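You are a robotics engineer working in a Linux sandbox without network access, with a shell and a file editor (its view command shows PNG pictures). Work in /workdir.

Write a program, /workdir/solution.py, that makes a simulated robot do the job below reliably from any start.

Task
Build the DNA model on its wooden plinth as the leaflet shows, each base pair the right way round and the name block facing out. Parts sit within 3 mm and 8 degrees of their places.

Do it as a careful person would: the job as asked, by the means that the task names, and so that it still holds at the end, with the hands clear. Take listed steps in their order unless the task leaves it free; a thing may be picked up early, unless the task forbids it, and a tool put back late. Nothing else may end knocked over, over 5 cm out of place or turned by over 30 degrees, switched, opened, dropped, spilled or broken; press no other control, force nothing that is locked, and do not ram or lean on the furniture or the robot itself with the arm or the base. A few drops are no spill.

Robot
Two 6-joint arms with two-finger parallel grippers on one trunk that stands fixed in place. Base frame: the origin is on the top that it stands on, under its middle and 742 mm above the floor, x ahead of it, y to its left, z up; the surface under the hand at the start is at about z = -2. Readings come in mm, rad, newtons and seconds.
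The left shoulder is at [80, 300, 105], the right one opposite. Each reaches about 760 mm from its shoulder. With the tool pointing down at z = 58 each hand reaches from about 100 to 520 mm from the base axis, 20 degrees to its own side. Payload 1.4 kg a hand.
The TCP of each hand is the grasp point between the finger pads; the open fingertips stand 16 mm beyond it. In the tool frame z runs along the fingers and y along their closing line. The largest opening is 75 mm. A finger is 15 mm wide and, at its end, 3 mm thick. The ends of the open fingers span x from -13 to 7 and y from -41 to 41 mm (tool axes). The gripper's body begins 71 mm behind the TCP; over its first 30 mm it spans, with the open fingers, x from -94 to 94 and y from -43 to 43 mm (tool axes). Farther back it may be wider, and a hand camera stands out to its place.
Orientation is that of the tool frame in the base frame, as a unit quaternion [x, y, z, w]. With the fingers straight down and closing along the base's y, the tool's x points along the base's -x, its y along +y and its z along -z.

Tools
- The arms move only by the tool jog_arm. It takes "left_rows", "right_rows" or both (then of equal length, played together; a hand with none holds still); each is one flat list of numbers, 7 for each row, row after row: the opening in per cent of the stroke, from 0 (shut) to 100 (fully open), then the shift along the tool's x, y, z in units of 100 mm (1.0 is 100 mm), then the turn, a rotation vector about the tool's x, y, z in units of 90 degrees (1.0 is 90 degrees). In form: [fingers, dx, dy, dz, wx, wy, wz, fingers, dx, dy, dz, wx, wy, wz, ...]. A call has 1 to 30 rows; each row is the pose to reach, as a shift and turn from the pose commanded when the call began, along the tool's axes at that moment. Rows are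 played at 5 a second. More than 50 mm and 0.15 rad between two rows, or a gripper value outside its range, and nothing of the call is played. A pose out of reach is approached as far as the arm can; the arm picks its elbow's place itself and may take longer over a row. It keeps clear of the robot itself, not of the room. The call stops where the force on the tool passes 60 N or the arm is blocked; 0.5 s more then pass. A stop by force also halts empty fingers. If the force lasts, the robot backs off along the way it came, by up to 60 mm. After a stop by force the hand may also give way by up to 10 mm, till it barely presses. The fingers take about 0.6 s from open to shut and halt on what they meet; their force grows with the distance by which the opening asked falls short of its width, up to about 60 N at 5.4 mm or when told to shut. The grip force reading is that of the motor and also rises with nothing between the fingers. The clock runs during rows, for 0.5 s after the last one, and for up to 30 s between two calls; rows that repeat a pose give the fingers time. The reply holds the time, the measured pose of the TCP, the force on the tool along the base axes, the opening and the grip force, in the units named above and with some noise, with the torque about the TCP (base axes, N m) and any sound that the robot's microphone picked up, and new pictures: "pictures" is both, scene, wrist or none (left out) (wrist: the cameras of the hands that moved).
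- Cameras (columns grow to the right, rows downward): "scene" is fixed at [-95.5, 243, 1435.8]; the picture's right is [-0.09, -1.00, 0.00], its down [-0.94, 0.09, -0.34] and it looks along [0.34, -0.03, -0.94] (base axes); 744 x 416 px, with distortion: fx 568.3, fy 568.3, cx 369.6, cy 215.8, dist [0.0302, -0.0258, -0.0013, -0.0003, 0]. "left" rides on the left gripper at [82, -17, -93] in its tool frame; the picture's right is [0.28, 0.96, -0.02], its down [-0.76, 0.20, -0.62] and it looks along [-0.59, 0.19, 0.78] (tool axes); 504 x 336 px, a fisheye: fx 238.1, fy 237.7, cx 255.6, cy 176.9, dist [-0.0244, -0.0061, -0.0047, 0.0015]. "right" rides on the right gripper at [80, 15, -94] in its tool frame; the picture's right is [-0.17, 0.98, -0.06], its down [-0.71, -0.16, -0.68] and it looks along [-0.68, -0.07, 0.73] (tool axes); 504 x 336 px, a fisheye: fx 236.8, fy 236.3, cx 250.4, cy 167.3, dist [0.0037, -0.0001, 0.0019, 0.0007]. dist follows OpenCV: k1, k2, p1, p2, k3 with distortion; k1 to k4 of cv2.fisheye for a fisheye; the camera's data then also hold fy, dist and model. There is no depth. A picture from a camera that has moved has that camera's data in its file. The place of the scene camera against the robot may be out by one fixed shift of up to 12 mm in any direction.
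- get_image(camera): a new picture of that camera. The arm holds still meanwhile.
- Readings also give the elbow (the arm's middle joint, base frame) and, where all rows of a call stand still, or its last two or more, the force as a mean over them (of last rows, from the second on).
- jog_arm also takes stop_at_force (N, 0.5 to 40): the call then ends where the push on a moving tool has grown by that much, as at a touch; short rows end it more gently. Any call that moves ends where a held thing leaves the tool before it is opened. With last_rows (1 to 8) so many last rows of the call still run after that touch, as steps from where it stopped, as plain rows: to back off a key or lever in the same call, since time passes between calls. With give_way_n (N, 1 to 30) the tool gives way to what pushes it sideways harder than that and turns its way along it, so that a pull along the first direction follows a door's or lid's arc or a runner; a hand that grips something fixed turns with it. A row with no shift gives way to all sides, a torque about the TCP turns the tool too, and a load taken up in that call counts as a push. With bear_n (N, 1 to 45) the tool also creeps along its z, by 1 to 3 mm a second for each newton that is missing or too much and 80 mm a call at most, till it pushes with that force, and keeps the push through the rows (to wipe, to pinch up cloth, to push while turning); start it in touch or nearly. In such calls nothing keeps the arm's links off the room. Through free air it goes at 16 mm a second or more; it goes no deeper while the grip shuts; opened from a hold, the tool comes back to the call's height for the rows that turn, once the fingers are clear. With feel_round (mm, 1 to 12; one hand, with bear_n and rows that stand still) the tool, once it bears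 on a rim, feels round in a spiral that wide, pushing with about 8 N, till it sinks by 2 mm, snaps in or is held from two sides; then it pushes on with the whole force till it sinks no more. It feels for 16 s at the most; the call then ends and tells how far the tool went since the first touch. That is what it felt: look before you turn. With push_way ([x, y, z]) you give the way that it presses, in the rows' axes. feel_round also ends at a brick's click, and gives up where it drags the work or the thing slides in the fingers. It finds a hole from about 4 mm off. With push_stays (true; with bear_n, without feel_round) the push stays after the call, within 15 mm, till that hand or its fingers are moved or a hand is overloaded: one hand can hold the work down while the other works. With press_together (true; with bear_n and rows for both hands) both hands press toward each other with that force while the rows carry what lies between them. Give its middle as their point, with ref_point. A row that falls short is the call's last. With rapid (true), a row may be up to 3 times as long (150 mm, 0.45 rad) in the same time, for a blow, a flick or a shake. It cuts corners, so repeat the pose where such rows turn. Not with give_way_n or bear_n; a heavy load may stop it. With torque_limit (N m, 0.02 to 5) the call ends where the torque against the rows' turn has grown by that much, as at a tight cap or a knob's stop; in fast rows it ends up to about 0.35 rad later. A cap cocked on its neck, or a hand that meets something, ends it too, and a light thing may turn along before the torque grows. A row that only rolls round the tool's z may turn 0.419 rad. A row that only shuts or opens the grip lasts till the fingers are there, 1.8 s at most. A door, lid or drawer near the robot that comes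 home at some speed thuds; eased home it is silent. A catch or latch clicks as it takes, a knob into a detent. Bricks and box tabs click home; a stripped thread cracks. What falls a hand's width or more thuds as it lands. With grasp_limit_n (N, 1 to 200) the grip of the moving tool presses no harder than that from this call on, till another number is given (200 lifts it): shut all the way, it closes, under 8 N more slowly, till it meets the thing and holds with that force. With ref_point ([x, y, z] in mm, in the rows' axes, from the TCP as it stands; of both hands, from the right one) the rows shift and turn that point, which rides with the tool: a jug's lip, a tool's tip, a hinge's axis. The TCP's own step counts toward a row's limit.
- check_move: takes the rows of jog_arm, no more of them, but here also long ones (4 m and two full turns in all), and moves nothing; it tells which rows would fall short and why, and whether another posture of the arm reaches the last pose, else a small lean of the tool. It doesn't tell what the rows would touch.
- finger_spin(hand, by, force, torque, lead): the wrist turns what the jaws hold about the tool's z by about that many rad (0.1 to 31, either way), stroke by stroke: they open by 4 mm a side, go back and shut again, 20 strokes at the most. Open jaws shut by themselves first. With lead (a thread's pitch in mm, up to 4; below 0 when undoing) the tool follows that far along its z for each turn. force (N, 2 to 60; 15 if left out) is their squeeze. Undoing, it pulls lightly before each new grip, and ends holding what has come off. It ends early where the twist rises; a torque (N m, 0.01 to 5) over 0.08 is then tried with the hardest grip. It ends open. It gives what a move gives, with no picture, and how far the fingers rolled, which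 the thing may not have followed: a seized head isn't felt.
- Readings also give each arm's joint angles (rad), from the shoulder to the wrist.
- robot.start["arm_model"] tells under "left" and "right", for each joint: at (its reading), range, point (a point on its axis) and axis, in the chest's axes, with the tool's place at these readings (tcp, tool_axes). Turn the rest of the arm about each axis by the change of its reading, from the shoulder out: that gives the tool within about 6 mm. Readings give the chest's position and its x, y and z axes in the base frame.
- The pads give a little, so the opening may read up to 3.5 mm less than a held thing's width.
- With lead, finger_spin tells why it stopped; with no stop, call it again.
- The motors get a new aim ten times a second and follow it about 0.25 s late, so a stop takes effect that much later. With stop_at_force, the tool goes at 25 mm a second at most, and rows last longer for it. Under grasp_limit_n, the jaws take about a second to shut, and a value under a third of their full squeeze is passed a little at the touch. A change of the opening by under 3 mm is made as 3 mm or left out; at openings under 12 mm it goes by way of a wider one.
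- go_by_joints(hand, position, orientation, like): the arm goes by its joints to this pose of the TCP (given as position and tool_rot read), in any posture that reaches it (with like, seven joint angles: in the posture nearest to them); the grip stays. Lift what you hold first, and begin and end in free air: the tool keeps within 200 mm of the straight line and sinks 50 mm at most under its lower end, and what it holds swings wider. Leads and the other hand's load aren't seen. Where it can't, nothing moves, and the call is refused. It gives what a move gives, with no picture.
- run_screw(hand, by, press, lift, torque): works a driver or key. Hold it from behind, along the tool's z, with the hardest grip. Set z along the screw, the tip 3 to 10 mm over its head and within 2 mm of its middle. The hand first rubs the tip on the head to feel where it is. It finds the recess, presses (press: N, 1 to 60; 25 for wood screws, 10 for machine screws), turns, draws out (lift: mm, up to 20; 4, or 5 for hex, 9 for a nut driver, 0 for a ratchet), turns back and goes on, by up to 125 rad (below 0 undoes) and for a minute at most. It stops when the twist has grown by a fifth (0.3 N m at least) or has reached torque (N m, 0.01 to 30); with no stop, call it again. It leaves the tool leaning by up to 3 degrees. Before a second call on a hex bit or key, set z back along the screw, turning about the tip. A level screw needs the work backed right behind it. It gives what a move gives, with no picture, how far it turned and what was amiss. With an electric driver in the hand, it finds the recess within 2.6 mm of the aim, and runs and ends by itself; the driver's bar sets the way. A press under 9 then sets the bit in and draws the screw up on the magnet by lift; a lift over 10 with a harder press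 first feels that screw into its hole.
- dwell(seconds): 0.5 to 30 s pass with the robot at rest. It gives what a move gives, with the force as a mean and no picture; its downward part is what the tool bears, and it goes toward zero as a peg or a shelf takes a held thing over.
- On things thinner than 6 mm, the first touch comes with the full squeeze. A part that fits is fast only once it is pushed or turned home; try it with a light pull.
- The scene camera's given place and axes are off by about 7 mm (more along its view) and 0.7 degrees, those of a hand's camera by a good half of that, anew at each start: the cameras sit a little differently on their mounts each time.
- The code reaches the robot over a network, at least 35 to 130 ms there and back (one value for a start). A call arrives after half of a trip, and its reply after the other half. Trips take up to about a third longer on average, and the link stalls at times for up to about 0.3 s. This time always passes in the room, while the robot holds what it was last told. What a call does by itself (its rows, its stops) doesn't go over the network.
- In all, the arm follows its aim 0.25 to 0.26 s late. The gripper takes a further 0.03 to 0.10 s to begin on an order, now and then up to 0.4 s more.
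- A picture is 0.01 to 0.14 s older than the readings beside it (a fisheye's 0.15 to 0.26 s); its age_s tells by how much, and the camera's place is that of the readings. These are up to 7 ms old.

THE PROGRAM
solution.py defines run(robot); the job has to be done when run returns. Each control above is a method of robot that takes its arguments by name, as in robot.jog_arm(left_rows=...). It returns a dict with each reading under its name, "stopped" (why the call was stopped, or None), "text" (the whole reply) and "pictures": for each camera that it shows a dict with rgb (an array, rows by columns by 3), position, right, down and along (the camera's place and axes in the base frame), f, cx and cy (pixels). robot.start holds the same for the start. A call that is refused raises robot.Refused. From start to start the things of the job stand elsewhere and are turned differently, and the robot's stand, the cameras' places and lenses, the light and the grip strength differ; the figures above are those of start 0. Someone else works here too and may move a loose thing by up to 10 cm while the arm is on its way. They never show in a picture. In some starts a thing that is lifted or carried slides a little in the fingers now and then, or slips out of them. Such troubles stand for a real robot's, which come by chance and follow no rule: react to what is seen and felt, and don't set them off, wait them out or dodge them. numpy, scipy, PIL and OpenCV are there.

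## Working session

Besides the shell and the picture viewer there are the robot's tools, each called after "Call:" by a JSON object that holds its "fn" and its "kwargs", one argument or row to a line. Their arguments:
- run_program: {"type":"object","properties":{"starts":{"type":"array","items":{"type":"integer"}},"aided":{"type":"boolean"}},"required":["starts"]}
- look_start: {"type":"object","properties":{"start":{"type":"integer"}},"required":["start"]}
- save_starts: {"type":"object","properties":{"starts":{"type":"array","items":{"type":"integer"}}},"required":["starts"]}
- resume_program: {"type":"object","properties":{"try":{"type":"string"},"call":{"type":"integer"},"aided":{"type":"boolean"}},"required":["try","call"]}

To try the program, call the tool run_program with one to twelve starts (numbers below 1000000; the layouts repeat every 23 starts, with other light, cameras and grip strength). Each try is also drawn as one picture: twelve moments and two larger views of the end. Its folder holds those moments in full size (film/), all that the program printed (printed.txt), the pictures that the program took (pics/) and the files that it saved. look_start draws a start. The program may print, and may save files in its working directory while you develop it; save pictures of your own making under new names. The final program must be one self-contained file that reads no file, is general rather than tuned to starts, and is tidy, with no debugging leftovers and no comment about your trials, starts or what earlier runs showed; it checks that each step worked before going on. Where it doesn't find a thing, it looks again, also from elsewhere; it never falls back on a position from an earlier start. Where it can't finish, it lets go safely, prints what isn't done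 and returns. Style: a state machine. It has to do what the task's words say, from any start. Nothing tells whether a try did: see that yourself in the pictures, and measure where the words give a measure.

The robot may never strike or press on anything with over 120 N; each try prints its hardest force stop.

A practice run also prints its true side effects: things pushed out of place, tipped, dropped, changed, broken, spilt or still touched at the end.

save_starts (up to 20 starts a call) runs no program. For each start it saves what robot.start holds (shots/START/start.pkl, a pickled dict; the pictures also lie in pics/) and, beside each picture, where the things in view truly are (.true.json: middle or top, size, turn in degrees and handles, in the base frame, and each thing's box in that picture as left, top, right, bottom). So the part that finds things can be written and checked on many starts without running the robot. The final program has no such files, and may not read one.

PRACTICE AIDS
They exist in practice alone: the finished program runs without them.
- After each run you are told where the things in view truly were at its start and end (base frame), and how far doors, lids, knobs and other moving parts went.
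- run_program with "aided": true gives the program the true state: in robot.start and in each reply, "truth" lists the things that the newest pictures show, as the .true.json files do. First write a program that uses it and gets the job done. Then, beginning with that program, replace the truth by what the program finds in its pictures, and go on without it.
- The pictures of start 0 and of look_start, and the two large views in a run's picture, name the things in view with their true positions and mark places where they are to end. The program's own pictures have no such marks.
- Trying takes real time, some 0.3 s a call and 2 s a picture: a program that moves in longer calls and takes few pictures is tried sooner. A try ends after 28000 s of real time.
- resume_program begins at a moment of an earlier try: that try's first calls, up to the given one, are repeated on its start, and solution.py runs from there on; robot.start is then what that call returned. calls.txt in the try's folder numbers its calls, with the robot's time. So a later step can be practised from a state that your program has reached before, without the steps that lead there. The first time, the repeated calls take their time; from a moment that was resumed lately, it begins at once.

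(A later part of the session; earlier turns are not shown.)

```bash
cd /workdir && cat src/m_skills.py src/n_machine.py
```

```text
# ---------------------------------------------------------------------------
# Moving and looking
# ---------------------------------------------------------------------------


class Setback(Exception):
    """A step did not work out; the state machine decides how to go on."""


def straight(A, B, step):
    """Poses from A to B, at most step mm or half as many degrees apart."""
    twist = to_twist(inverse(A) @ B)
    count = int(max(np.linalg.norm(twist[:3]), 2 * np.linalg.norm(twist[3:]) / DEG) / step) + 1
    return [A @ from_twist(twist * k / count) for k in range(1, count + 1)]


class Body:
    """The robot's two arms and eyes, working on the shared picture of the world."""

    def __init__(self, robot):
        self.world = World([Arm(robot, side) for side in ("left", "right")], robot.start)
        self.hands, self.chance = self.world.hands, np.random.default_rng(0)
        self.looks = [Look(self.world, hand, robot.start["pictures"][hand.arm.side]) for hand in self.hands]

    def sees(self, part):
        return part in self.looks[-1].fits

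    def perform(self, scripts, look=False):
        rest = 1 if look else 0
        reply = play({hand.arm: script + script[-1:] * rest for hand, script in scripts.items()}, look)
        for hand in scripts:
            hand.follow()
        if reply["stopped"]:
            raise Setback("the arm was stopped: " + reply["stopped"])
        for hand in scripts if look else ():
            if self.world.handled:
                self.world.belief.loosen(self.world.handled, spread(0.3, 0.3))
            self.looks = self.looks[-15:] + [Look(self.world, hand, reply["pictures"][hand.arm.side])]

    def riders(self, hand, gap):
        beads, load = hand_beads(hand, gap, 12), self.world.load_of(hand)
        if load:
            beads = np.vstack([beads, carried(load.local, load.shape.beads(12) * self.world.size)])
        return beads

    def route(self, hand, posture, opening):
        arm = hand.arm
        if not arm.in_step:
            arm.get_in_step()
            hand.follow()
        goal = posture.clip(arm.kin.low + 0.03, arm.kin.high - 0.03)
        return Room(self.world, hand).route(goal, self.riders(hand, max(opening, arm.gap)))

    def travel(self, hand, posture, opening=None, look=False):
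        """Goes to a posture through free air."""
        opening = hand.arm.opening if opening is None else opening
        way = self.route(hand, posture, opening)
        if way is None:
            raise Setback("there is no clear way for the %s arm" % hand.arm.side)
        stride = 28 if self.world.load_of(hand) else 38
        self.perform({hand: [(each, opening) for each in hand.arm.paced(way, stride)]}, look)

    def make_way_for(self, hand):
        """Sends every other hand to rest."""
        for other in self.hands:
            if other is not hand and np.abs(other.arm.aim - other.rest).max() > 0.05:
                self.travel(other, other.rest)

    def glide(self, hand, targets, grip, step, look=False, touching=False):
        """Takes a gripped frame straight through poses, making up for each joint's dead travel.

        In free air the way starts where the hand is. In touch it starts where the hand was bound
        for, so that the push does not build up from call to call.
        """
        arm = hand.arm
        start = hand.bound_for if touching else hand.jaws.pose()
        way = [start @ inverse(grip)]
        for target in targets:
            way += straight(way[-1], target, step)
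        dead = (0.7 * arm.STICKING - hand.linkage.values[6:12]).clip(0)
        at, aim, heading, script = hand.posture_for(start)[0], arm.aim, arm.lag / arm.STICKING, []
        for posture in hand.reach(np.array(way[1:]), grip)[0]:
            change = posture - at
            moving = (np.abs(change) > 8e-4) | (change * heading > 0.6 * np.abs(change))
            aim = aim + moving * (change + (np.sign(change) - heading) * dead)
            at, heading = at + moving * change, np.where(moving, np.sign(change), heading)
            script.append((aim.clip(arm.kin.low + 0.01, arm.kin.high - 0.01), arm.opening))
        hand.bound_for = hand.chain(at)[0]
        self.perform({hand: script}, look)

    def rise(self, hand, height, look=False):
        tips = shift(z=14)
        self.glide(hand, [shift(z=height) @ hand.jaws.pose() @ tips], inverse(tips), 8, look)

    def set_jaws(self, hand, opening, look=False):
        self.perform({hand: [(hand.arm.aim, opening)] * 3}, look)

    def view_merits(self, hand, cameras, points, normals, distance):
        """For each camera pose and point: how squarely and closely the point would show."""
        picture = Picture(hand.arm.robot.start["pictures"][hand.arm.side])
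        sight = points - cameras[:, None, :3, 3]
        seen, far = sight @ cameras[:, :3, :3], np.linalg.norm(sight, axis=2)
        back = inverse(hand.camera.local)
        fingers = [(FINGERS[side], back @ shift(y=side * FULL_GAP / 2), 1.0) for side in FINGERS]
        grid = np.indices(picture.size // 8).T * 8 + 4
        free = picture.inside(grid, 16) & (trace(fingers, picture.rays(grid.reshape(-1, 2)))[1] < 0).reshape(grid.shape[:2])
        free = cv2.erode(free.astype(np.float32), np.ones((5, 5), np.uint8))
        shown = cv2.remap(free, picture.pixels(seen).astype(np.float32) / 8 - 0.5, None, cv2.INTER_LINEAR)
        squareness = (-1.3 * (sight * normals).sum(2) / far).clip(0, 1)
        return shown * squareness * np.minimum(1.0, distance / far) ** 3

    def view(self, points, normals, weights, distance):
        """Looks at points from where most of their weight shows; returns how well each did."""
        options = []
        for hand in self.hands:
            bearing, radius, z, lean, sideways, roll = self.chance.uniform(
                (-1.5, 130, 60, -0.2, -0.5, -1.4), (1.5, 540, 330, 1.2, 0.5, 1.4), (1500, 6)).T
            R = about(2, bearing) @ about(1, -lean) @ about(0, sideways) @ about(2, roll) @ DOWN[:3, :3]
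            p = np.c_[hand.arm.kin.base[:2] + np.c_[radius * np.cos(bearing), radius * np.sin(bearing)], z]
            postures, slack = hand.posture_for(poses(R, p))
            postures = postures[slack > 0.1]
            room = Room(self.world, hand, other_at_rest=True)
            beads = arm_beads(hand, postures, hand_beads(hand, FULL_GAP, 40))
            postures = postures[np.minimum(room.clearance(beads, 36), room.headroom(beads)) > 35]
            merits = self.view_merits(hand, hand.chain(postures)[0] @ hand.camera.local, points, normals, distance)
            worth = merits @ weights / (20 + np.abs(postures - hand.arm.aim).sum(1))
            options += [(worth[k], hand, postures[k], merits[k]) for k in np.argsort(-worth)[:3]]
        for _, hand, posture, merits in sorted(options, key=lambda option: -option[0]):
            self.make_way_for(hand)
            if self.route(hand, posture, FULL_GAP):
                self.travel(hand, posture, FULL_GAP, look=True)
                return merits
        raise Setback("there is no clear way to a place to look from")


# ---------------------------------------------------------------------------
# The state machine
# ---------------------------------------------------------------------------


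class Builder:
    """Each state is a method that does one thing, checks it and returns the next state."""

    MOST_SETBACKS, MOST_SEARCHES = 10, 14

    def __init__(self, robot):
        self.robot, self.body = robot, Body(robot)
        self.world = self.body.world
        self.planner = Planner(self.world)
        self.steps = leaflet_steps(STRAND)
        self.move, self.no_block_at = None, []
        self.setbacks = self.searches = 0

    def run(self):
        state = self.survey
        while state:
            try:
                state = state()
            except (Setback, self.robot.Refused) as trouble:
                print("Setback:", trouble)
                self.setbacks += 1
                state = self.recover if self.setbacks <= self.MOST_SETBACKS else self.finish

    # -- Finding things ------------------------------------------------------

    def survey(self):
        """Both hands look over the table from high up."""
        body, world = self.body, self.world
        for hand in body.hands:
            hand.arm.get_in_step()
        for view in ((35, 300, 200, 16), (-35, 300, 200, 16), (-50, 170, 160, 4), (0, 170, 160, 4),
                     (50, 170, 160, 4)):
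            body.perform({hand: [(posture, FULL_GAP) for posture in hand.arm.paced([hand.overview(*view)], 38)]
                          for hand in body.hands}, look=True)
        world.leaflet = find_leaflet(world, body.looks)
        for look in body.looks:
            world.curiosity *= 1 - 0.7 * body.view_merits(look.hand, look.camera()[None], self.cells(), UP, 330)[0]
        self.look_for_block(body.looks)
        return self.choose

    def cells(self):
        return np.c_[self.world.cells, np.full(len(self.world.cells), self.world.floor)]

    def look_for_block(self, looks):
        place = find_block(self.world, looks, self.no_block_at)
        if place is not None:
            block = self.world.add(BLOCK, place)
            self.world.belief.forget(block, spread((2.5, 2.5, 0.1), (0.1, 0.1, 3)))

    def missing(self):
        """The kinds of which fewer loose parts are known than the open steps need."""
        wanted = [PLINTH] + [step.kind for step in self.steps if not step.part]
        return [kind for kind in KINDS if len(self.world.loose(kind)) < wanted.count(kind)]

    def search(self):
        """One more look at the table, where a missing part is most likely."""
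        self.searches += 1
        self.world.curiosity *= 1 - 0.7 * self.body.view(self.cells(), UP, self.world.curiosity, 330)
        if BLOCK in self.missing():
            self.look_for_block(self.body.looks[-1 - min(self.searches, 3):])
        return self.choose

    def read_lettering(self, block, sides):
        """Looks at one of the block's long sides; returns that side and whether the name is on it."""
        for _ in range(3):
            normals = np.outer(sides, block.pose()[:3, 1])
            self.body.view(block.pose()[:3, 3] + 8 * normals + 10 * UP, normals, np.ones(len(sides)), 190)
            if block not in self.world.parts:
                break
            if self.body.sees(block):
                side, darkness = lettering(self.body.looks[-1], block)
                DEBUG("lettering", side, darkness)
                if abs(darkness - 0.11) > 0.04:
                    return side, darkness > 0.11
        return None, False

    def find_front(self):
        """Finds out which side of the name block bears the name, and makes that its -y side."""
        block = self.world.handled = self.world.loose(BLOCK)[0]
        side, named = self.read_lettering(block, (-1, 1))
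        if side is None:
            self.no_block_at.append(block.pose()[:2, 3])
            self.give_up_on(block)
        if named == (side > 0):
            block.put(block.parent, block.local @ turn(z=np.pi), spread((1, 1, 0.1), (0.1, 0.1, 1)))
        block.front_known = True
        return self.choose

    def give_up_on(self, part):
        if part in self.world.parts:
            self.world.lose(part)
        raise Setback("the %s is not where it was" % part.kind.name)

    # -- Deciding ------------------------------------------------------------

    def choose(self):
        """Decides on the next move toward the first open step of the leaflet."""
        world, planner = self.world, self.planner
        step = next((step for step in self.steps if not step.part), None)
        if step is None:
            return self.inspect
        parts = world.loose(step.kind)
        needed_now = not (parts and world.plinth)
        if self.missing() and self.searches < (self.MOST_SEARCHES if needed_now else 2):
            return self.search
        if needed_now:
            print("The %s was not found." % (step.kind if world.plinth else PLINTH).name)
            return self.finish
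        if not parts[0].front_known:
            return self.find_front
        hemmed = planner.hemmed_in()
        urgent = ([part for part in parts if part.parent is world.plinth]
                  or [part for part in parts if part in hemmed])
        self.move = planner.supply(step, urgent) if urgent else None
        if step.under and step.under.under:
            for part in hemmed:
                self.move = self.move or (planner.clear_away(part) if part.relays < 2 else None)
        self.move = self.move or planner.supply(step, parts)
        if not self.move:
            raise Setback("no hand can bring %s to its place" % step.name)
        return self.approach

    # -- Taking a part -------------------------------------------------------

    def approach(self):
        """Brings the open jaws down around the part, by sight."""
        body, move = self.body, self.move
        hand, part = move.hand, move.part
        body.make_way_for(hand)
        self.world.handled = part
        hover = hand.reach(shift(z=PICK_HOVER) @ part.pose(), move.grip)[0]
        body.travel(hand, hover, move.width + JAW_PLAY, look=True)
        for _ in range(4):
            if not body.sees(part):
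                self.give_up_on(part)
            off = (hand.jaws.pose() @ inverse(move.grip) - part.pose())[:3, 3]
            if np.linalg.norm(off[:2]) < 2.0 and abs(off[2]) < 1.3:
                return self.grasp
            way = [shift(z=z) @ part.pose() for z in (0.8 * off[2], 0.1 * off[2], 0.0)]
            body.glide(hand, way, move.grip, 6, look=True)
        raise Setback("the jaws do not get around the %s" % part.kind.name)

    def holds(self):
        return abs(self.move.hand.arm.gap + 1 - self.move.width) < 3.5

    def grasp(self):
        """Shuts the jaws, checks the width between them and lifts."""
        move = self.move
        hand, part = move.hand, move.part
        in_jaws = inverse(hand.jaws.pose()) @ part.pose()
        planned = inverse(move.grip)
        self.body.set_jaws(hand, 0.0)
        if not self.holds():
            raise Setback("the jaws did not shut on the %s" % part.kind.name)
        # The pads centre the part and square it with themselves.
        lean = rotation_vector(in_jaws[:3, :3] @ planned[:3, :3].T)[1]
        in_jaws = pose(turn(y=lean) @ planned, in_jaws[:3, 3] * (1, 0, 1))
        part.put(hand.jaws, in_jaws @ turn(z=move.twin_turn), spread(0.7, 0.7))
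        self.body.rise(hand, PICK_HOVER)
        return self.carry

    # -- Putting it in its place ---------------------------------------------

    def goal(self):
        return seat_of(self.world, self.move.step) if self.move.step else self.move.spot

    def entry(self):
        return self.move.step.entry * self.world.size

    def offset(self):
        """The twist from the goal to the part."""
        off = to_twist(inverse(self.goal()) @ self.move.part.pose())
        off[5] = wrap(off[5], self.move.part.kind.symmetry)
        return off

    def check_load(self):
        if not self.holds():
            raise Setback("the %s has slipped out of the fingers" % self.move.part.kind.name)
        if not self.body.sees(self.move.part):
            raise Setback("the %s does not sit in the fingers as it did" % self.move.part.kind.name)

    def steer(self, offsets, step, look=False, touching=False):
        """Takes the held part through poses relative to its goal."""
        if touching:
            self.world.belief.loosen(self.world.plinth, spread((0.4, 0.4, 0), (0, 0, 0.3)))
            for part in self.world.parts:
                if part.built_in:
                    self.world.belief.loosen(part, spread((1, 1, 0.1), (0.3, 0.3, 1)) * part.local[2, 3] / 300)
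        self.body.glide(self.move.hand, [self.goal() @ T for T in offsets], inverse(self.move.part.local),
                        step, look, touching)

    def carry(self):
        """Takes the part over its goal, and checks that both are as expected."""
        move = self.move
        height = self.entry() + SEAT_HOVER if move.step else PICK_HOVER
        for _ in range(3):
            posture, lean = move.hand.reach(shift(z=height) @ self.goal(), inverse(move.part.local))
            if lean == np.inf:
                raise Setback("the %s cannot be put down with this grip" % move.part.kind.name)
            self.body.travel(move.hand, posture, look=True)
            self.check_load()
            if np.linalg.norm(self.offset()[:2]) < 12:
                break
        if not move.step:
            return self.set_down
        if not self.body.sees(move.step.under.part if move.step.under else self.world.plinth):
            raise Setback("the seat for %s does not show" % move.step.name)
        return self.align

    def set_down(self):
        """Stands the part on the table, to be taken again."""
        move = self.move
        beads = carried(move.spot[None], move.part.shape.beads(8) * self.world.size)
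        if Room(self.world, move.hand).clearance(beads, 5)[0] < 5:
            raise Setback("the spot for the %s is no longer free" % move.part.kind.name)
        self.steer([shift(z=6), shift(z=2), shift(z=-1.5)], 5)
        move.part.relays += 1
        T = move.part.pose()
        move.part.put(self.world.table, shift(*T[:2, 3]) @ turn(z=yaw_of(T)),
                      spread((1, 1, 0.1), (0.1, 0.1, 1.5)))
        self.let_go()
        if not self.body.sees(move.part):
            self.give_up_on(move.part)
        return self.choose

    def align(self):
        """Centres the part just above its seat, by sight."""
        tolerance = 0.5 if self.move.part.kind is BLOCK else 0.9
        for gap in (3.5, 2.5, 2.0, 2.0):
            self.steer([shift(z=self.entry() + gap)], 4, look=True)
            self.check_load()
            off = self.offset()
            DEBUG("align", off)
            if np.abs(off[:2]).max() < tolerance and abs(off[5]) < 1.2 * tolerance * DEG:
                break
        return self.insert

    def insert(self):
        """Lowers the part with a light push, and eases it about where it catches."""
        move = self.move
        # Every further attempt comes down a little differently.
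        miss = from_twist(self.body.chance.normal(0, spread((0.4, 0.4, 0), (0, 0, 1))) * min(move.attempts, 2))
        move.attempts += 1
        self.steer([miss @ shift(z=self.entry() + 1), miss @ shift(z=self.entry() - 4)], 1.5)
        catches = 0
        for _ in range(8):
            height = self.offset()[2]
            aim = max(height - 7, -3.0)
            self.steer([shift(z=aim)], 2, look=aim < -2, touching=True)
            DEBUG("insert", aim, self.offset())
            if self.offset()[2] < 1.3 and aim < -2:
                return self.release
            if self.offset()[2] > height - 2:
                catches += 1
                if catches > 2:
                    break
                angles = np.arange(10) * np.pi / 4
                circle = [shift(catches * np.cos(a), catches * np.sin(a), aim + 2)
                          @ turn(z=1.5 * catches * DEG * np.sin(1.5 * a)) for a in angles]
                self.steer(circle + [shift(z=aim + 2)], 4, look=True, touching=True)
        self.steer([shift(z=self.entry() + 8)], 3, look=True, touching=True)
        if move.attempts >= 4:
            raise Setback("%s does not go home" % move.step.name)
        return self.align

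    def let_go(self):
        self.body.set_jaws(self.move.hand, self.move.width + JAW_PLAY)
        self.body.rise(self.move.hand, PICK_HOVER - 6, look=True)

    def release(self):
        """Lets go, and checks from above that the part sits in its place."""
        part, plinth = self.move.part, self.world.plinth
        part.put(plinth, inverse(plinth.pose()) @ self.goal(), spread((0.7, 0.7, 0.5), (0.4, 0.4, 1.2)))
        self.let_go()
        if not self.body.sees(part):
            self.give_up_on(part)
        off = self.offset()
        DEBUG("released", off)
        if np.abs(off[:3]).max() > 1.8 or np.linalg.norm(off[3:]) > 5 * DEG:
            raise Setback("%s does not sit right" % self.move.step.name)
        self.move.step.part, part.built_in = part, True
        self.setbacks = self.searches = 0
        return self.choose

    # -- Setbacks and the end ------------------------------------------------

    def recover(self):
        """Gets the hand into free air; what it still holds is stood on the table to start afresh."""
        move, world = self.move, self.world
        if move is None:
            return self.search
        hand, part = move.hand, move.part
        if world.load_of(hand) and self.holds():
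            self.body.rise(hand, 10, look=True)
            move.step, move.spot = None, self.planner.refuge(hand, part)
            return self.carry
        if world.load_of(hand):
            world.lose(part)
        self.move = None
        self.body.set_jaws(hand, move.width + JAW_PLAY)
        self.body.rise(hand, PICK_HOVER, look=True)
        return self.choose

    def inspect(self):
        return self.finish

    def finish(self):
        """Takes the hands clear and tells what is not done."""
        try:
            self.body.make_way_for(None)
        except (Setback, self.robot.Refused) as trouble:
            print("The hands stay where they are:", trouble)
        undone = [step.name for step in self.steps if not step.part]
        print("Not done: " + ", ".join(undone) + "." if undone else "The model is built.")


def run(robot):
    Builder(robot).run()
```

```bash
cd /workdir && cat dev/rec.py dev/replay.py dev/lib.py dev/logs.py dev/pic.py dev/dry.py
```

```text
import pickle, traceback, time
np.set_printoptions(precision=2,suppress=True,linewidth=200)
def DEBUG(*a):
    f=lambda x: f'{x[:3]} {x[3:]/DEG}' if isinstance(x,np.ndarray) and x.shape==(6,) else f'{x:.2f}' if isinstance(x,float) else x
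    x=''
    if a[0] in('align','insert','released'):
        m=BUILDER.move; lk=BUILDER.body.looks[-1]; q=lambda p:(lambda f:f'{f.quality:.2f}/{f.count}' if f else '-')(lk.fits.get(p) or lk.misfits.get(p))+'!'*(p not in lk.fits)
        x=f'F {m.hand.arm.force} q {q(m.part)} {q(m.step.under.part if m.step.under else BUILDER.world.plinth)}'
    print(f'  [{len(REC.log)-1}]',*map(f,a),x)
def _wrap(cls,name,before):
    old=getattr(cls,name)
    def new(self,*a,**k): before(self,*a,**k); return old(self,*a,**k)
    setattr(cls,name,new)
def _b(s): global BUILDER; BUILDER=s
_wrap(Builder,'run',_b)
def _a(s):
    m=s.move; G=m.grip
    print(f'[{len(REC.log)-1}] t={REC.last["clock"]:.0f} MOVE',m.hand.arm.side,m.part.kind.name,m.part.pose()[:3,3].round(),'->',m.step.name if m.step else m.spot[:2,3].round(),f'w {m.width:.1f} lean {np.arcsin(G[2,0])/DEG:.0f}')
_wrap(Builder,'approach',_a)
_wrap(World,'lose',lambda s,p:DEBUG('LOSE',p.kind.name,p.pose()[:3,3].round(),p.sightings))
_wrap(World,'add',lambda s,k,T,*a:len(REC.log)>8 and DEBUG('ADD',k.name,T[:3,3].round(),tilt_of(T)/DEG))
_wrap(Builder,'search',lambda s:DEBUG('SEARCH',[k.name for k in s.missing()]))
class Rec:
    def __init__(s,robot):
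        s.r=robot; s.log=[]; s.start=robot.start; s.Refused=robot.Refused; s.add('start',{},robot.start); s.last=robot.start
    def add(s,n,k,o):
        if isinstance(o,dict): o={**o,'pictures':{c:{a:b for a,b in p.items() if a!='rgb'}|{'sum':int(np.asarray(p['rgb']).sum())} for c,p in (o.get('pictures') or {}).items()}}
        s.log.append((n,k,o))
    def __getattr__(s,n):
        def f(**k):
            try: o=getattr(s.r,n)(**k)
            except s.Refused as e:
                s.add(n,k,str(e)); print('REFUSED',n,e); raise
            s.add(n,k,o)
            if 'clock' in o: s.last=o
            if o.get('stopped'): print('STOPPED',len(s.log)-1,o['stopped'])
            for l in o.get('text','').split('\n'):
                if not l.startswith(('clock','left_','right_','chest','left joints','right joints')) and '.png' not in l and l.strip(): print('  TEXT',len(s.log)-1,l[:200])
            return o
        return f
_run=run
def run(robot):
    global REC
    import sys
    REC=R=Rec(robot); so=sys.stdout; sys.stdout=f=open('trace.txt','w')
    try: _run(R)
    except Exception: print(traceback.format_exc())
    finally: pickle.dump(R.log,open('log.pkl','wb')); sys.stdout=so; f.close()
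    L=open('trace.txt').read().split('\n'); print(sum('MOVE' in l for l in L),'moves',sum('Setback' in l for l in L),'setbacks;',L[-2][:70])
# replay.py RUN [solution file] [-p call call ...]: feeds a try's replies to the program again
import os
os.environ['OMP_NUM_THREADS']=os.environ['OPENBLAS_NUM_THREADS']='1'
import sys
sys.path.insert(0,'/workdir/dev')
from logs import load
import numpy as np,cv2
class End(BaseException): pass
class Replay:
    class Refused(Exception): pass
    def __init__(s,L,upto=10**9): s.L=L; s.i=0; s.start=L[0][2]; s.upto=upto; s.last=s.start; s.log=[0]; s.warned=False
    def __getattr__(s,n):
        def f(**k):
            s.i+=1
            if s.i>=len(s.L) or s.i>s.upto: raise End
            n0,k0,o=s.L[s.i]; s.log.append(0)
            if n0!=n or set(k)!=set(k0): print('DIVERGED at',s.i,n,list(k),n0,list(k0)); raise End
            if isinstance(o,str): raise s.Refused(o)
            s.last=o; return o
        return f
def replay(run,src=None,upto=10**9,pics=(),hook=None):
    d=run if os.path.isdir(run) else '/workdir/runs/'+run
    src=src or d+'/solution.py'
    if not os.path.exists(src): src='/workdir/solution.py'
    G={'__name__':'sol'}; exec(compile(open(src).read(),src,'exec'),G)
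    R=G['REC']=Replay(load(d),upto); G['LOOKS']=looks={}
    init=G['Look'].__init__
    def spy(self,*a,**k):
        init(self,*a,**k); G['W']=self.world
        if R.i in pics: looks.setdefault(R.i,[]).append(self)
        if hook: hook(G,R,self)
    G['Look'].__init__=spy
    try: G.get('_run',G['run'])(R)
    except End: pass
    return G
if __name__=='__main__':
    a=sys.argv[1:]; pics=[]
    if '-p' in a: pics=list(map(int,a[a.index('-p')+1:])); a=a[:a.index('-p')]
    if pics and not os.environ.get('V'): sys.stdout=open('/dev/null','w')
    G=replay(a[0],a[1] if a[1:] else None,max(pics) if pics else 10**9,pics)
    if pics:
        s=open('/workdir/dev/lib.py').read(); exec(s[s.index('def draw'):],G)
        G['sheet']([G['draw'](l,float(os.environ.get('SC',1.5))) for k in pics for l in G['LOOKS'].get(k,[])],int(os.environ.get('COLS',2)))
import os
os.environ['OMP_NUM_THREADS']=os.environ['OPENBLAS_NUM_THREADS']='1'
import sys,glob,time,pickle
sys.path.insert(0,'/workdir/dev')
for f in sorted(glob.glob('/workdir/src/*.py')): exec(compile(open(f).read(),f,'exec'))
from logs import load
from truths import truth
np.set_printoptions(precision=2,suppress=True,linewidth=200)
KN={'model plinth':PLINTH,'name block':BLOCK,'backbone rung':RUNG,'green and red base pair':PAIR_AT,'yellow and blue base pair':PAIR_GC}
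def draw(look,sc=2):
    import os
    pic=look.picture
    im=cv2.resize((np.sqrt(pic.rgb[:,:,::-1].clip(0,9))*220).clip(0,255).astype(np.uint8),None,fx=sc,fy=sc,interpolation=cv2.INTER_CUBIC)
    txt=[]
    for f,c in [(f,(0,0,255)) for k,f in look.misfits.items() if k not in look.fits]+[(f,(0,255,0)) for f in look.fits.values()]:
        if not f.count: continue
        for u,m in zip(pic.pixels(apply(f.pose,f.outline.points)),f.matched):
            x,y=((u+.5)*sc).astype(int); im[max(y-1,0):y+1,max(x-1,0):x+1]=c if m else (255,0,255)
        txt.append((pic.pixels(f.pose[:3,3]),f'{f.quality:.2f}',c))
    im=im[::-1,::-1].copy()
    for u,t,c in txt: cv2.putText(im,t,tuple(((pic.size-u)*sc).astype(int)+(8,14)),0,.4,(0,0,0),1)
    if os.environ.get('CROP'): h,w=im.shape[:2]; im=im[int(h*.17):int(h*.9),int(w*.3):int(w*.75)]
    return im
def sheet(ims,cols,out='/workdir/view/a.png'):
    ims=list(ims)
    while len(ims)%cols: ims.append(ims[0]*0)
    cv2.imwrite(out,np.vstack([np.hstack(ims[i:i+cols]) for i in range(0,len(ims),cols)]))
import pickle,glob,cv2,numpy as np,os
class Lazy(dict):
    def __missing__(s,k):
        if k!='rgb': raise KeyError(k)
        im=cv2.imread(s['file'])[:,:,::-1].copy(); assert im.sum()==s['sum'],s['file']
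        return im
def load(run):
    d=run if os.path.isdir(run) else '/workdir/runs/'+run
    L=pickle.load(open(d+'/log.pkl','rb'))
    F={c:sorted(glob.glob(f'{d}/pics/*_{c}.png'),key=lambda f:int(os.path.basename(f).split('_')[0])) for c in('left','right','scene')}
    for i,(n,k,o) in list(enumerate(L))[::-1]:
        if isinstance(o,dict):
            for c,p in o['pictures'].items(): o['pictures'][c]=Lazy(p,file=F[c].pop())
    return L
# pic.py RUN scale cols call[@x,y,w,h]...
import sys,subprocess
sys.path.insert(0,'/workdir/dev')
from logs import load
F=[]
for a in sys.argv[3:]:
    if a.startswith('runs'): L=load(a); continue
    c,*r=a.split('@'); c=int(c)
    while not L[c][2]['pictures']: c+=1
    F+=[p['file']+''.join('@'+x for x in r) for p in L[c][2]['pictures'].values()]
subprocess.run(['python','/workdir/dev/show.py','/workdir/view/a.png',sys.argv[1],sys.argv[2]]+F)
# dry.py RUN...: survey from a log, then the planner and the moves against a perfect robot
import os,sys,glob,time,traceback,io
os.environ['OMP_NUM_THREADS']=os.environ['OPENBLAS_NUM_THREADS']='1'
sys.path.insert(0,'/workdir/dev')
from logs import load
for f in sorted(glob.glob('/workdir/src/*.py'))+['/workdir/dev/rec.py']: exec(compile(open(f).read(),f,'exec'))
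class All(dict):
    def __contains__(s,k): return True
def dry(run):
    global REC
    L=load(run)
    class R:
        start=last=L[0][2]; log=[0]
        class Refused(Exception): pass
    REC=R; B=Builder(R); body=B.body; W=B.world
    for n,k,o in L[1:]:
        for h in W.hands:
            a=h.arm; old=a.read; a.note(o); a.lag=(a.lag+a.read-old).clip(-a.STICKING,a.STICKING); h.follow()
            if a.side in o['pictures']: body.looks.append(Look(W,h,o['pictures'][a.side]))
        if len(body.looks)>=(22 if '007' in run else 12): break
    for h in W.hands: h.arm.get_in_step=lambda:0; h.arm.in_step=True; h.linkage.values[6:12]=0
    body.looks[-1].fits=All(); R.pics=R.rows=0
    def perform(scripts,look=False):
        R.log.append(0); R.pics+=look
        for h,s in scripts.items():
            a=h.arm; T=a.kin.tool(np.array([a.aim]+[x[0] for x in s])); R.rows+=len(s)
            for A,C in zip(T,T[1:]):
                t=to_twist(inverse(A)@C); assert np.linalg.norm(t[:3])<50 and np.linalg.norm(t[3:])<.15,t
            a.rows(*zip(*s)); a.read=a.aim-a.lag*.7; a.gap=a.opening or B.move.width-1; h.follow()
    body.perform=perform; B.read_lettering=lambda b,s:(body.view(b.pose()[:3,3]+np.outer(s,b.pose()[:3,1]),np.outer(s,b.pose()[:3,1]),np.ones(len(s)),190),(-1,True))[1]
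    B.MOST_SETBACKS=1; B.MOST_SEARCHES=1
    so=sys.stdout; sys.stdout=f=io.StringIO(); t=time.time()
    try: B.run()
    except Exception: print(traceback.format_exc())
    sys.stdout=so; T=f.getvalue().split('\n'); open('/workdir/view/dry_'+os.path.basename(run)+'.txt','w').write('\n'.join(T))
    print(run[-11:],f't {time.time()-t:.0f} moves',sum('MOVE' in l for l in T),'pics',R.pics,'rows',R.rows,'worst',max([float(l.split()[3]) for l in T if 'direct cost' in l]+[0]),[l[:90] for l in T if 'Setback' in l or 'not found' in l],T[-3][:100] if not T[-2] else T[-2][:40],flush=True)
for r in sys.argv[1:]: dry(r)
```

```bash
cd /workdir && ls runs/011_start6 && wc -l runs/011_start*/trace.txt && grep -v "align\|insert" runs/011_start10/trace.txt | cut -c1-150 | head -120
```

```text
calls.txt
film
film.png
log.pkl
pics
printed.txt
solution.py
trace.txt
  209 runs/011_start10/trace.txt
  201 runs/011_start6/trace.txt
  410 total
  [7] block guess [ 534. -496.] 0.09 
  [7] block guess [ 505.5 -485.5] -0.02 
  [7] block guess [  40.5 -725.5] -0.01 
  [7] block guess [ 565.5 -163. ] -0.00 
  [7] block guess [ 571.5 -104.5] -0.00 
  [7] block guess [  72. -748.] -0.01 
  [8] lettering 1.00 0.3115251 
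  [8] direct cost 4.85 ideal 0.84 
[8] t=27 MOVE right name block [ 535. -497.   -6.] -> name block w 16.0 lean -20
Setback: the jaws do not get around the name block
  [15] direct cost 4.16 ideal 0.84 
[15] t=41 MOVE right name block [ 535. -498.   -7.] -> name block w 16.0 lean -20
Setback: the jaws do not get around the name block
  [22] direct cost 4.04 ideal 0.84 
[22] t=53 MOVE right name block [ 535. -496.   -5.] -> name block w 16.0 lean -20
  [36] released [ 0.1  -0.06 -0.63] [-0.06  0.36 -0.41] F [-1.4 -0.8 -2.5] q 0.94/86 0.71/546
  [36] direct cost 1.18 ideal 0.02 
[36] t=81 MOVE right rung [343.  11.  -6.] -> rung 1 w 16.0 lean -5
  [46] released [0.1  0.16 0.2 ] [-0.    0.05  0.23] F [-1.3 -1.2 -1. ] q 0.94/298 0.89/451
  [46] direct cost 1.71 ideal 1.13 
[46] t=108 MOVE right A-T pair [ 448. -264.   -6.] -> base pair 1 w 21.6 lean -5
  [59] released [-0.29  0.31  0.01] [0.03 0.35 0.1 ] F [-0.7 -0.5 -1.1] q 0.91/158 0.86/128
  [59] direct cost 1.00 ideal 0.01 
[59] t=135 MOVE right rung [168. -81.  -6.] -> rung 2 w 16.0 lean 0
  [69] released [ 0.24 -0.11  0.04] [-0.06 -0.03  0.06] F [-1.6 -0.1 -1. ] q 0.94/304 0.89/113
[69] t=158 MOVE right G-C pair [ 214. -282.   -6.] -> [240.   0.] w 21.6 lean 15
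  [77] direct cost 1.87 ideal 1.20 
[77] t=178 MOVE right A-T pair [ 424. -324.   -6.] -> base pair 2 w 21.6 lean 0
  [80] LOSE A-T pair [ 424. -324.   -6.] 24 
Setback: the A-T pair is not where it was
  [82] ADD A-T pair [ 424. -324.   -6.] 0.07 
  [82] direct cost 2.11 ideal 1.20 
[82] t=191 MOVE right A-T pair [ 335. -392.   -6.] -> base pair 2 w 21.6 lean 0
  [85] LOSE A-T pair [ 336. -393.   -7.] 23 
Setback: the A-T pair is not where it was
  [87] SEARCH ['A-T pair'] 
  [88] ADD A-T pair [ 334. -392.   -6.] 0.02 
  [88] direct cost 2.07 ideal 1.20 
[88] t=205 MOVE right A-T pair [ 424. -324.   -6.] -> base pair 2 w 21.6 lean 0
  [90] LOSE A-T pair [ 424. -325.   -6.] 7 
Setback: the A-T pair is not where it was
  [92] ADD A-T pair [ 424. -325.   -6.] 0.03 
  [92] direct cost 2.42 ideal 1.20 
[92] t=214 MOVE right A-T pair [ 335. -392.   -6.] -> base pair 2 w 21.6 lean 0
  [95] LOSE A-T pair [ 336. -393.   -8.] 6 
Setback: the A-T pair is not where it was
  [97] ADD A-T pair [ 335. -392.   -6.] 0.03 
  [97] direct cost 2.12 ideal 1.20 
[97] t=224 MOVE right A-T pair [ 424. -325.   -6.] -> base pair 2 w 21.6 lean 0
  [108] released [ 0.09  0.32 -0.12] [0.05 0.39 0.1 ] F [-0.4 -0.4 -0.8] q 0.95/153 0.90/130
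  [108] direct cost 1.83 ideal 0.08 
[108] t=247 MOVE right rung [ 517. -132.   -6.] -> rung 3 w 16.0 lean -20
  [122] released [-0.37 -0.12 -0.06] [ 0.03  0.1  -0.14] F [-0.2 -0.3 -0.3] q 0.95/322 0.85/111
  [122] direct cost 1.84 ideal 0.97 
[122] t=278 MOVE right G-C pair [240.   1.  -6.] -> base pair 3 w 21.6 lean 0
  [136] released [-0.11 -0.14  0.35] [-0.1  -0.11 -0.03] F [-1.2  0.3 -0.5] q 0.97/175 0.91/124
  [136] direct cost 1.69 ideal 0.02 
[136] t=308 MOVE right rung [142. 119.  -6.] -> rung 4 w 10.0 lean -15
  [139] LOSE rung [142. 120.  -6.] 23 
Setback: the rung is not where it was
  [141] ADD rung [142. 120.  -6.] 0.05 
  [141] direct cost 2.60 ideal 0.02 
[141] t=322 MOVE right rung [142. 120.  -6.] -> rung 4 w 10.0 lean -15
  [144] LOSE rung [142. 120.  -6.] 3 
Setback: the rung is not where it was
  [146] ADD rung [142. 120.  -6.] 0.10 
  [146] direct cost 2.60 ideal 0.02 
[146] t=331 MOVE right rung [142. 120.  -6.] -> rung 4 w 10.0 lean -15
  [149] LOSE rung [142. 120.  -6.] 3 
Setback: the rung is not where it was
  [151] SEARCH ['rung'] 
  [153] ADD plinth [ 371. -162.   -7.] 0.12 
  [153] ADD rung [142. 120.  -6.] 0.12 
  [153] direct cost 2.61 ideal 0.02 
[153] t=350 MOVE right rung [142. 120.  -6.] -> rung 4 w 10.0 lean -15
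  [158] LOSE rung [142. 120.  -6.] 4 
Setback: the rung is not where it was
  [160] ADD rung [142. 120.  -6.] 0.07 
  [160] direct cost 2.61 ideal 0.02 
[160] t=370 MOVE right rung [142. 120.  -6.] -> rung 4 w 10.0 lean -15
  [173] released [-0.31  0.12 -0.28] [ 0.22 -0.16 -0.19] F [-0.7  0.3  0. ] q 0.61/227 0.79/92
  [173] direct cost 1.68 ideal 0.96 
[173] t=396 MOVE right G-C pair [ 320. -329.   -6.] -> base pair 4 w 21.6 lean -5
  [175] LOSE G-C pair [ 320. -330.   -6.] 47 
Setback: the G-C pair is not where it was
  [177] ADD G-C pair [ 320. -330.   -6.] 0.04 
  [177] direct cost 2.62 ideal 0.94 
[177] t=407 MOVE right G-C pair [ 320. -330.   -6.] -> base pair 4 w 21.6 lean -5
  [179] LOSE G-C pair [ 320. -330.   -6.] 2 
Setback: the G-C pair is not where it was
  [181] ADD G-C pair [ 320. -330.   -6.] 0.11 
  [181] direct cost 2.62 ideal 0.94 
[181] t=415 MOVE right G-C pair [ 320. -330.   -6.] -> base pair 4 w 21.6 lean -5
  [183] LOSE G-C pair [ 320. -330.   -6.] 2 
Setback: the G-C pair is not where it was
  [185] ADD G-C pair [ 320. -329.   -6.] 0.07 
  [185] direct cost 2.62 ideal 0.94 
[185] t=424 MOVE right G-C pair [ 320. -329.   -6.] -> base pair 4 w 21.6 lean -5
  [187] LOSE G-C pair [ 320. -330.   -6.] 2 
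Setback: the G-C pair is not where it was
  [189] ADD G-C pair [ 320. -330.   -6.] 0.10 
  [189] direct cost 2.62 ideal 0.94 
[189] t=432 MOVE right G-C pair [ 320. -330.   -6.] -> base pair 4 w 21.6 lean -5
  [192] LOSE G-C pair [ 320. -330.   -6.] 3 
Setback: the G-C pair is not where it was
  [194] ADD G-C pair [ 320. -330.   -6.] 0.12 
  [194] direct cost 2.62 ideal 0.94 
[194] t=442 MOVE right G-C pair [ 320. -330.   -6.] -> base pair 4 w 21.6 lean -5
  [209] released [-0.12  0.09  0.31] [ 0.13  0.01 -0.23] F [-1.5 -0.2 -1.2] q 0.96/139 0.77/120
  [209] direct cost 3.04 ideal 0.14 
[209] t=471 MOVE right rung [340. 148.  -6.] -> rung 5 w 10.0 lean -25
  [226] released [ 0.23  0.42 -0.05] [ 0.02  0.07 -0.08] F [-0.8  0.7 -0.3] q 0.77/260 0.82/83
  [226] direct cost 2.20 ideal 1.04 
[226] t=508 MOVE right G-C pair [ 486. -395.   -6.] -> base pair 5 w 21.6 lean -10
  [228] LOSE G-C pair [ 486. -395.   -6.] 87 
Setback: the G-C pair is not where it was
  [230] ADD G-C pair [ 487. -395.   -7.] 0.13 
  [230] direct cost 2.22 ideal 1.04 
[230] t=518 MOVE right G-C pair [ 386. -450.   -6.] -> base pair 5 w 21.6 lean -10
  [232] LOSE G-C pair [ 386. -450.   -6.] 74 
```

```bash
cd /workdir && ls runs/011_start10/*.png runs/ ; cat dev/truths.py; cat dev/grab.py; cat dev/fitkit2.py
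```

```text
runs/011_start10/film.png

runs/:
002_start1
004_start0
005_start0
006_start0
006_start14
006_start3
006_start6
007_start1
007_start13
007_start17
007_start2
007_start22
007_start3
007_start5
007_start8
008_start0
009_start0
010_start10
010_start11
010_start12
010_start4
010_start6
010_start7
010_start9
011_start10
011_start6
import json,glob,pickle,numpy as np
def truth(s):
    out=[]
    for c in ('scene','left','right'):
        for t in json.load(open(f'/workdir/shots/{s}/pics/000_{c}.true.json'))['things']:
            k=t.get('centre',t.get('top'))
            if not any(o['name']==t['name'] and o.get('centre',o.get('top'))==k for o in out): out.append(t)
    return out
if __name__=='__main__':
  for s in range(40):
    T=truth(s)
    names={}
    for t in T: names.setdefault(t['name'],[]).append(t)
    print(s,{k[:12]:(len(v),v[0]['size']) for k,v in names.items()})
    for n in names:
        if 'rung' in n or 'pair' in n: 
            if any(t['tilt'] for t in names[n]): print('TILT',names[n])
            continue
        for t in names[n]: print('      ',{k:v for k,v in t.items() if k not in('box','size')})
# grab.py RUN...: replays and stores per look the camera and the bodies' poses
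import sys,pickle
sys.path.insert(0,'/workdir/dev')
from replay import *
for run in sys.argv[1:]:
    out=[]
    def hook(G,R,lk):
        W=lk.world;h=lk.hand
        out.append(dict(call=R.i,side=h.arm.side,C=h.camera.pose(),jaws=h.jaws.pose(),gap=h.arm.gap,fing=[f.pose() for f in h.fingers],size=W.size,z=W.table.local[2,3],force=h.arm.force,
          parts=[(id(p),p.kind.name,'table' if p.parent is W.table else 'hand' if any(p.parent is x.jaws for x in W.hands) else 'tower',p.pose(),p in lk.fits) for p in W.parts]))
        G.setdefault('KEEP',[]).extend(W.parts)
    so=sys.stdout; sys.stdout=open('/dev/null','w'); replay(run,hook=hook); sys.stdout=so
    pickle.dump(out,open(run+'/grab.pkl','wb')); print(run,len(out))
import os
os.environ['OMP_NUM_THREADS']=os.environ['OPENBLAS_NUM_THREADS']='1'
from cad import *
from logs import load
run=sys.argv[1]; S=float(sys.argv[2])
P=load_P()
L=load(run); V=pickle.load(open(run+'/grab.pkl','rb'))
V=[v for i,v in enumerate(V) if i>=12 and v['force'][2]<2]
NM={'rung':'rung','A-T pair':'AT','G-C pair':'GC','plinth':'plinth','cap':'cap','name block':'block'}
pics=[Picture(L[v['call']][2]['pictures'][v['side']]) for v in V]
for p,v in zip(pics,V): p.balance(v['C'])
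z0=np.median([v['z'] for v in V])
Cs=[v['C'] for v in V]; Cp=[c.copy() for c in Cs]
B={}; use=[]
for v in V:
    u=[]
    for i,k,w,T,seen in v['parts']:
        key=(i,w)
        if w=='hand': T=inverse(v['C'])@T
        else: T=shift(*T[:2,3],z0 if w=='table' else T[2,3])@turn(z=yaw_of(T))
        if w=='table':
            while key in B and np.linalg.norm(B[key][1][:2,3]-T[:2,3])>3: key=key+(1,)
        B[key]=[NM[k],T,w]; u.append(key)
    use.append(u)
keys=list(B); B0={k:B[k][1].copy() for k in B}
names=[(k,n) for k in('rung','pair','plinth','block','cap') for n in P[k]]
ns=len(names); nb=ns+6*len(B); N=nb+6*len(V)
def mkscene(i):
    v=V[i]; return [(SH[B[k][0]],B[k][1] if B[k][2]=='hand' else inverse(Cs[i])@B[k][1],S) for k in use[i]]+[(SH[n],inverse(v['C'])@f,1.) for n,f in zip(('finger','fingerm'),v['fing'])]
for it,span in enumerate([4,4,3,3,2,2,2]):
    SH=shapes(P); D={k:dshape(k,P[PK(k)],list(P[PK(k)])) for k in KINDS[:6]}
    H=np.zeros((N,N)); g=np.zeros(N); Q=[];RES={}
    for i,pic in enumerate(pics):
        scene=mkscene(i); q=[]
        for jj,key in enumerate(use[i]):
            k,Tb,w_=B[key]; j=keys.index(key); T=scene[jj][1]
            if np.linalg.norm(T[:3,3])>330: continue
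            ol=Outline(pic,scene,jj,Cs[i][2,:3],0.1)
            if len(ol.points)<12: continue
            tg,found=ol.search(pic,T,span); off,J=ol.misfit(pic,T,tg)
            Js=np.einsum('knj,nj->nk',dpoints(SH[k],D[k],ol,S),J[:,:3])
            idx=np.r_[[a for a,n in enumerate(names) if n[0]==PK(k)],ns+6*j:ns+6*j+6,nb+6*i:nb+6*i+6]
            J=np.c_[Js,J,-J@Ad(inverse(T))*(w_!='hand')]
            wd=0.3*span; w=found*ol.trust/(1+(off/wd)**2)**2/wd**2*(.3 if w_=='hand' else 1)
            H[np.ix_(idx,idx)]+=(J.T*w)@J; g[idx]-=(J.T*w)@off; q+=list(found&(abs(off)<.9)); RES.setdefault(k,[]).extend(np.where(found,off,9)[ol.trust==1])
        ii=np.arange(nb+6*i,nb+6*i+6); K=3/np.r_[[2]*3,[.5*DEG]*3]**2; H[ii,ii]+=K; g[ii]-=K*to_twist(inverse(Cp[i])@Cs[i]); Q.append(np.mean(q) if q else 0)
    for j,key in enumerate(keys):
        ii=np.arange(ns+6*j,ns+6*j+6); K=1/np.array({'table':[3,3,1e-3,1e-5,1e-5,.1],'tower':[3,3,3,1e-5,1e-5,.1],'hand':[3,3,3,.1,.1,.1]}[B[key][2]])**2
        H[ii,ii]+=K; g[ii]-=K*to_twist(inverse(B0[key])@B[key][1])
    ii=np.arange(ns); H[ii,ii]+=4
    x=np.linalg.solve(H,g)
    for (k,n),d in zip(names,x): P[k][n]+=d
    for j,key in enumerate(keys): B[key][1]=B[key][1]@from_twist(x[ns+6*j:ns+6*j+6])
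    Cs=[C@from_twist(x[nb+6*i:nb+6*i+6]) for i,C in enumerate(Cs)]
    print(span,np.mean(Q).round(3),{k:round(float(np.median(np.abs(v))),2) for k,v in RES.items()})
for k in P:
    if k!='finger': print(k,{a:round(float(b),2) for a,b in P[k].items()})
pl=[b for b in B.values() if b[0]=='plinth'][-1][1]
for b in B.values():
    if b[2]=='tower': T=inverse(pl)@b[1]; print(b[0],T[:3,3]/S,round(yaw_of(T)/DEG,2))
json.dump(P,open('/workdir/dev/P2.json','w'))
ims=[]
for c in map(int,sys.argv[3:]):
    i=min(range(len(V)),key=lambda i:abs(V[i]['call']-c)); im=overlay(pics[i],mkscene(i),Cs[i][2,:3],4)[::-1,::-1]; ims.append(im[300:1100,750:1350])
if ims: cv2.imwrite('/workdir/view/a.png',np.hstack(ims))
```

```bash
cd /workdir && time SC=3 CROP=1 COLS=2 python dev/replay.py 011_start10 -p 79 80 174 175
```

```text
real	1m0.694s
user	1m0.299s
sys	0m0.748s
```

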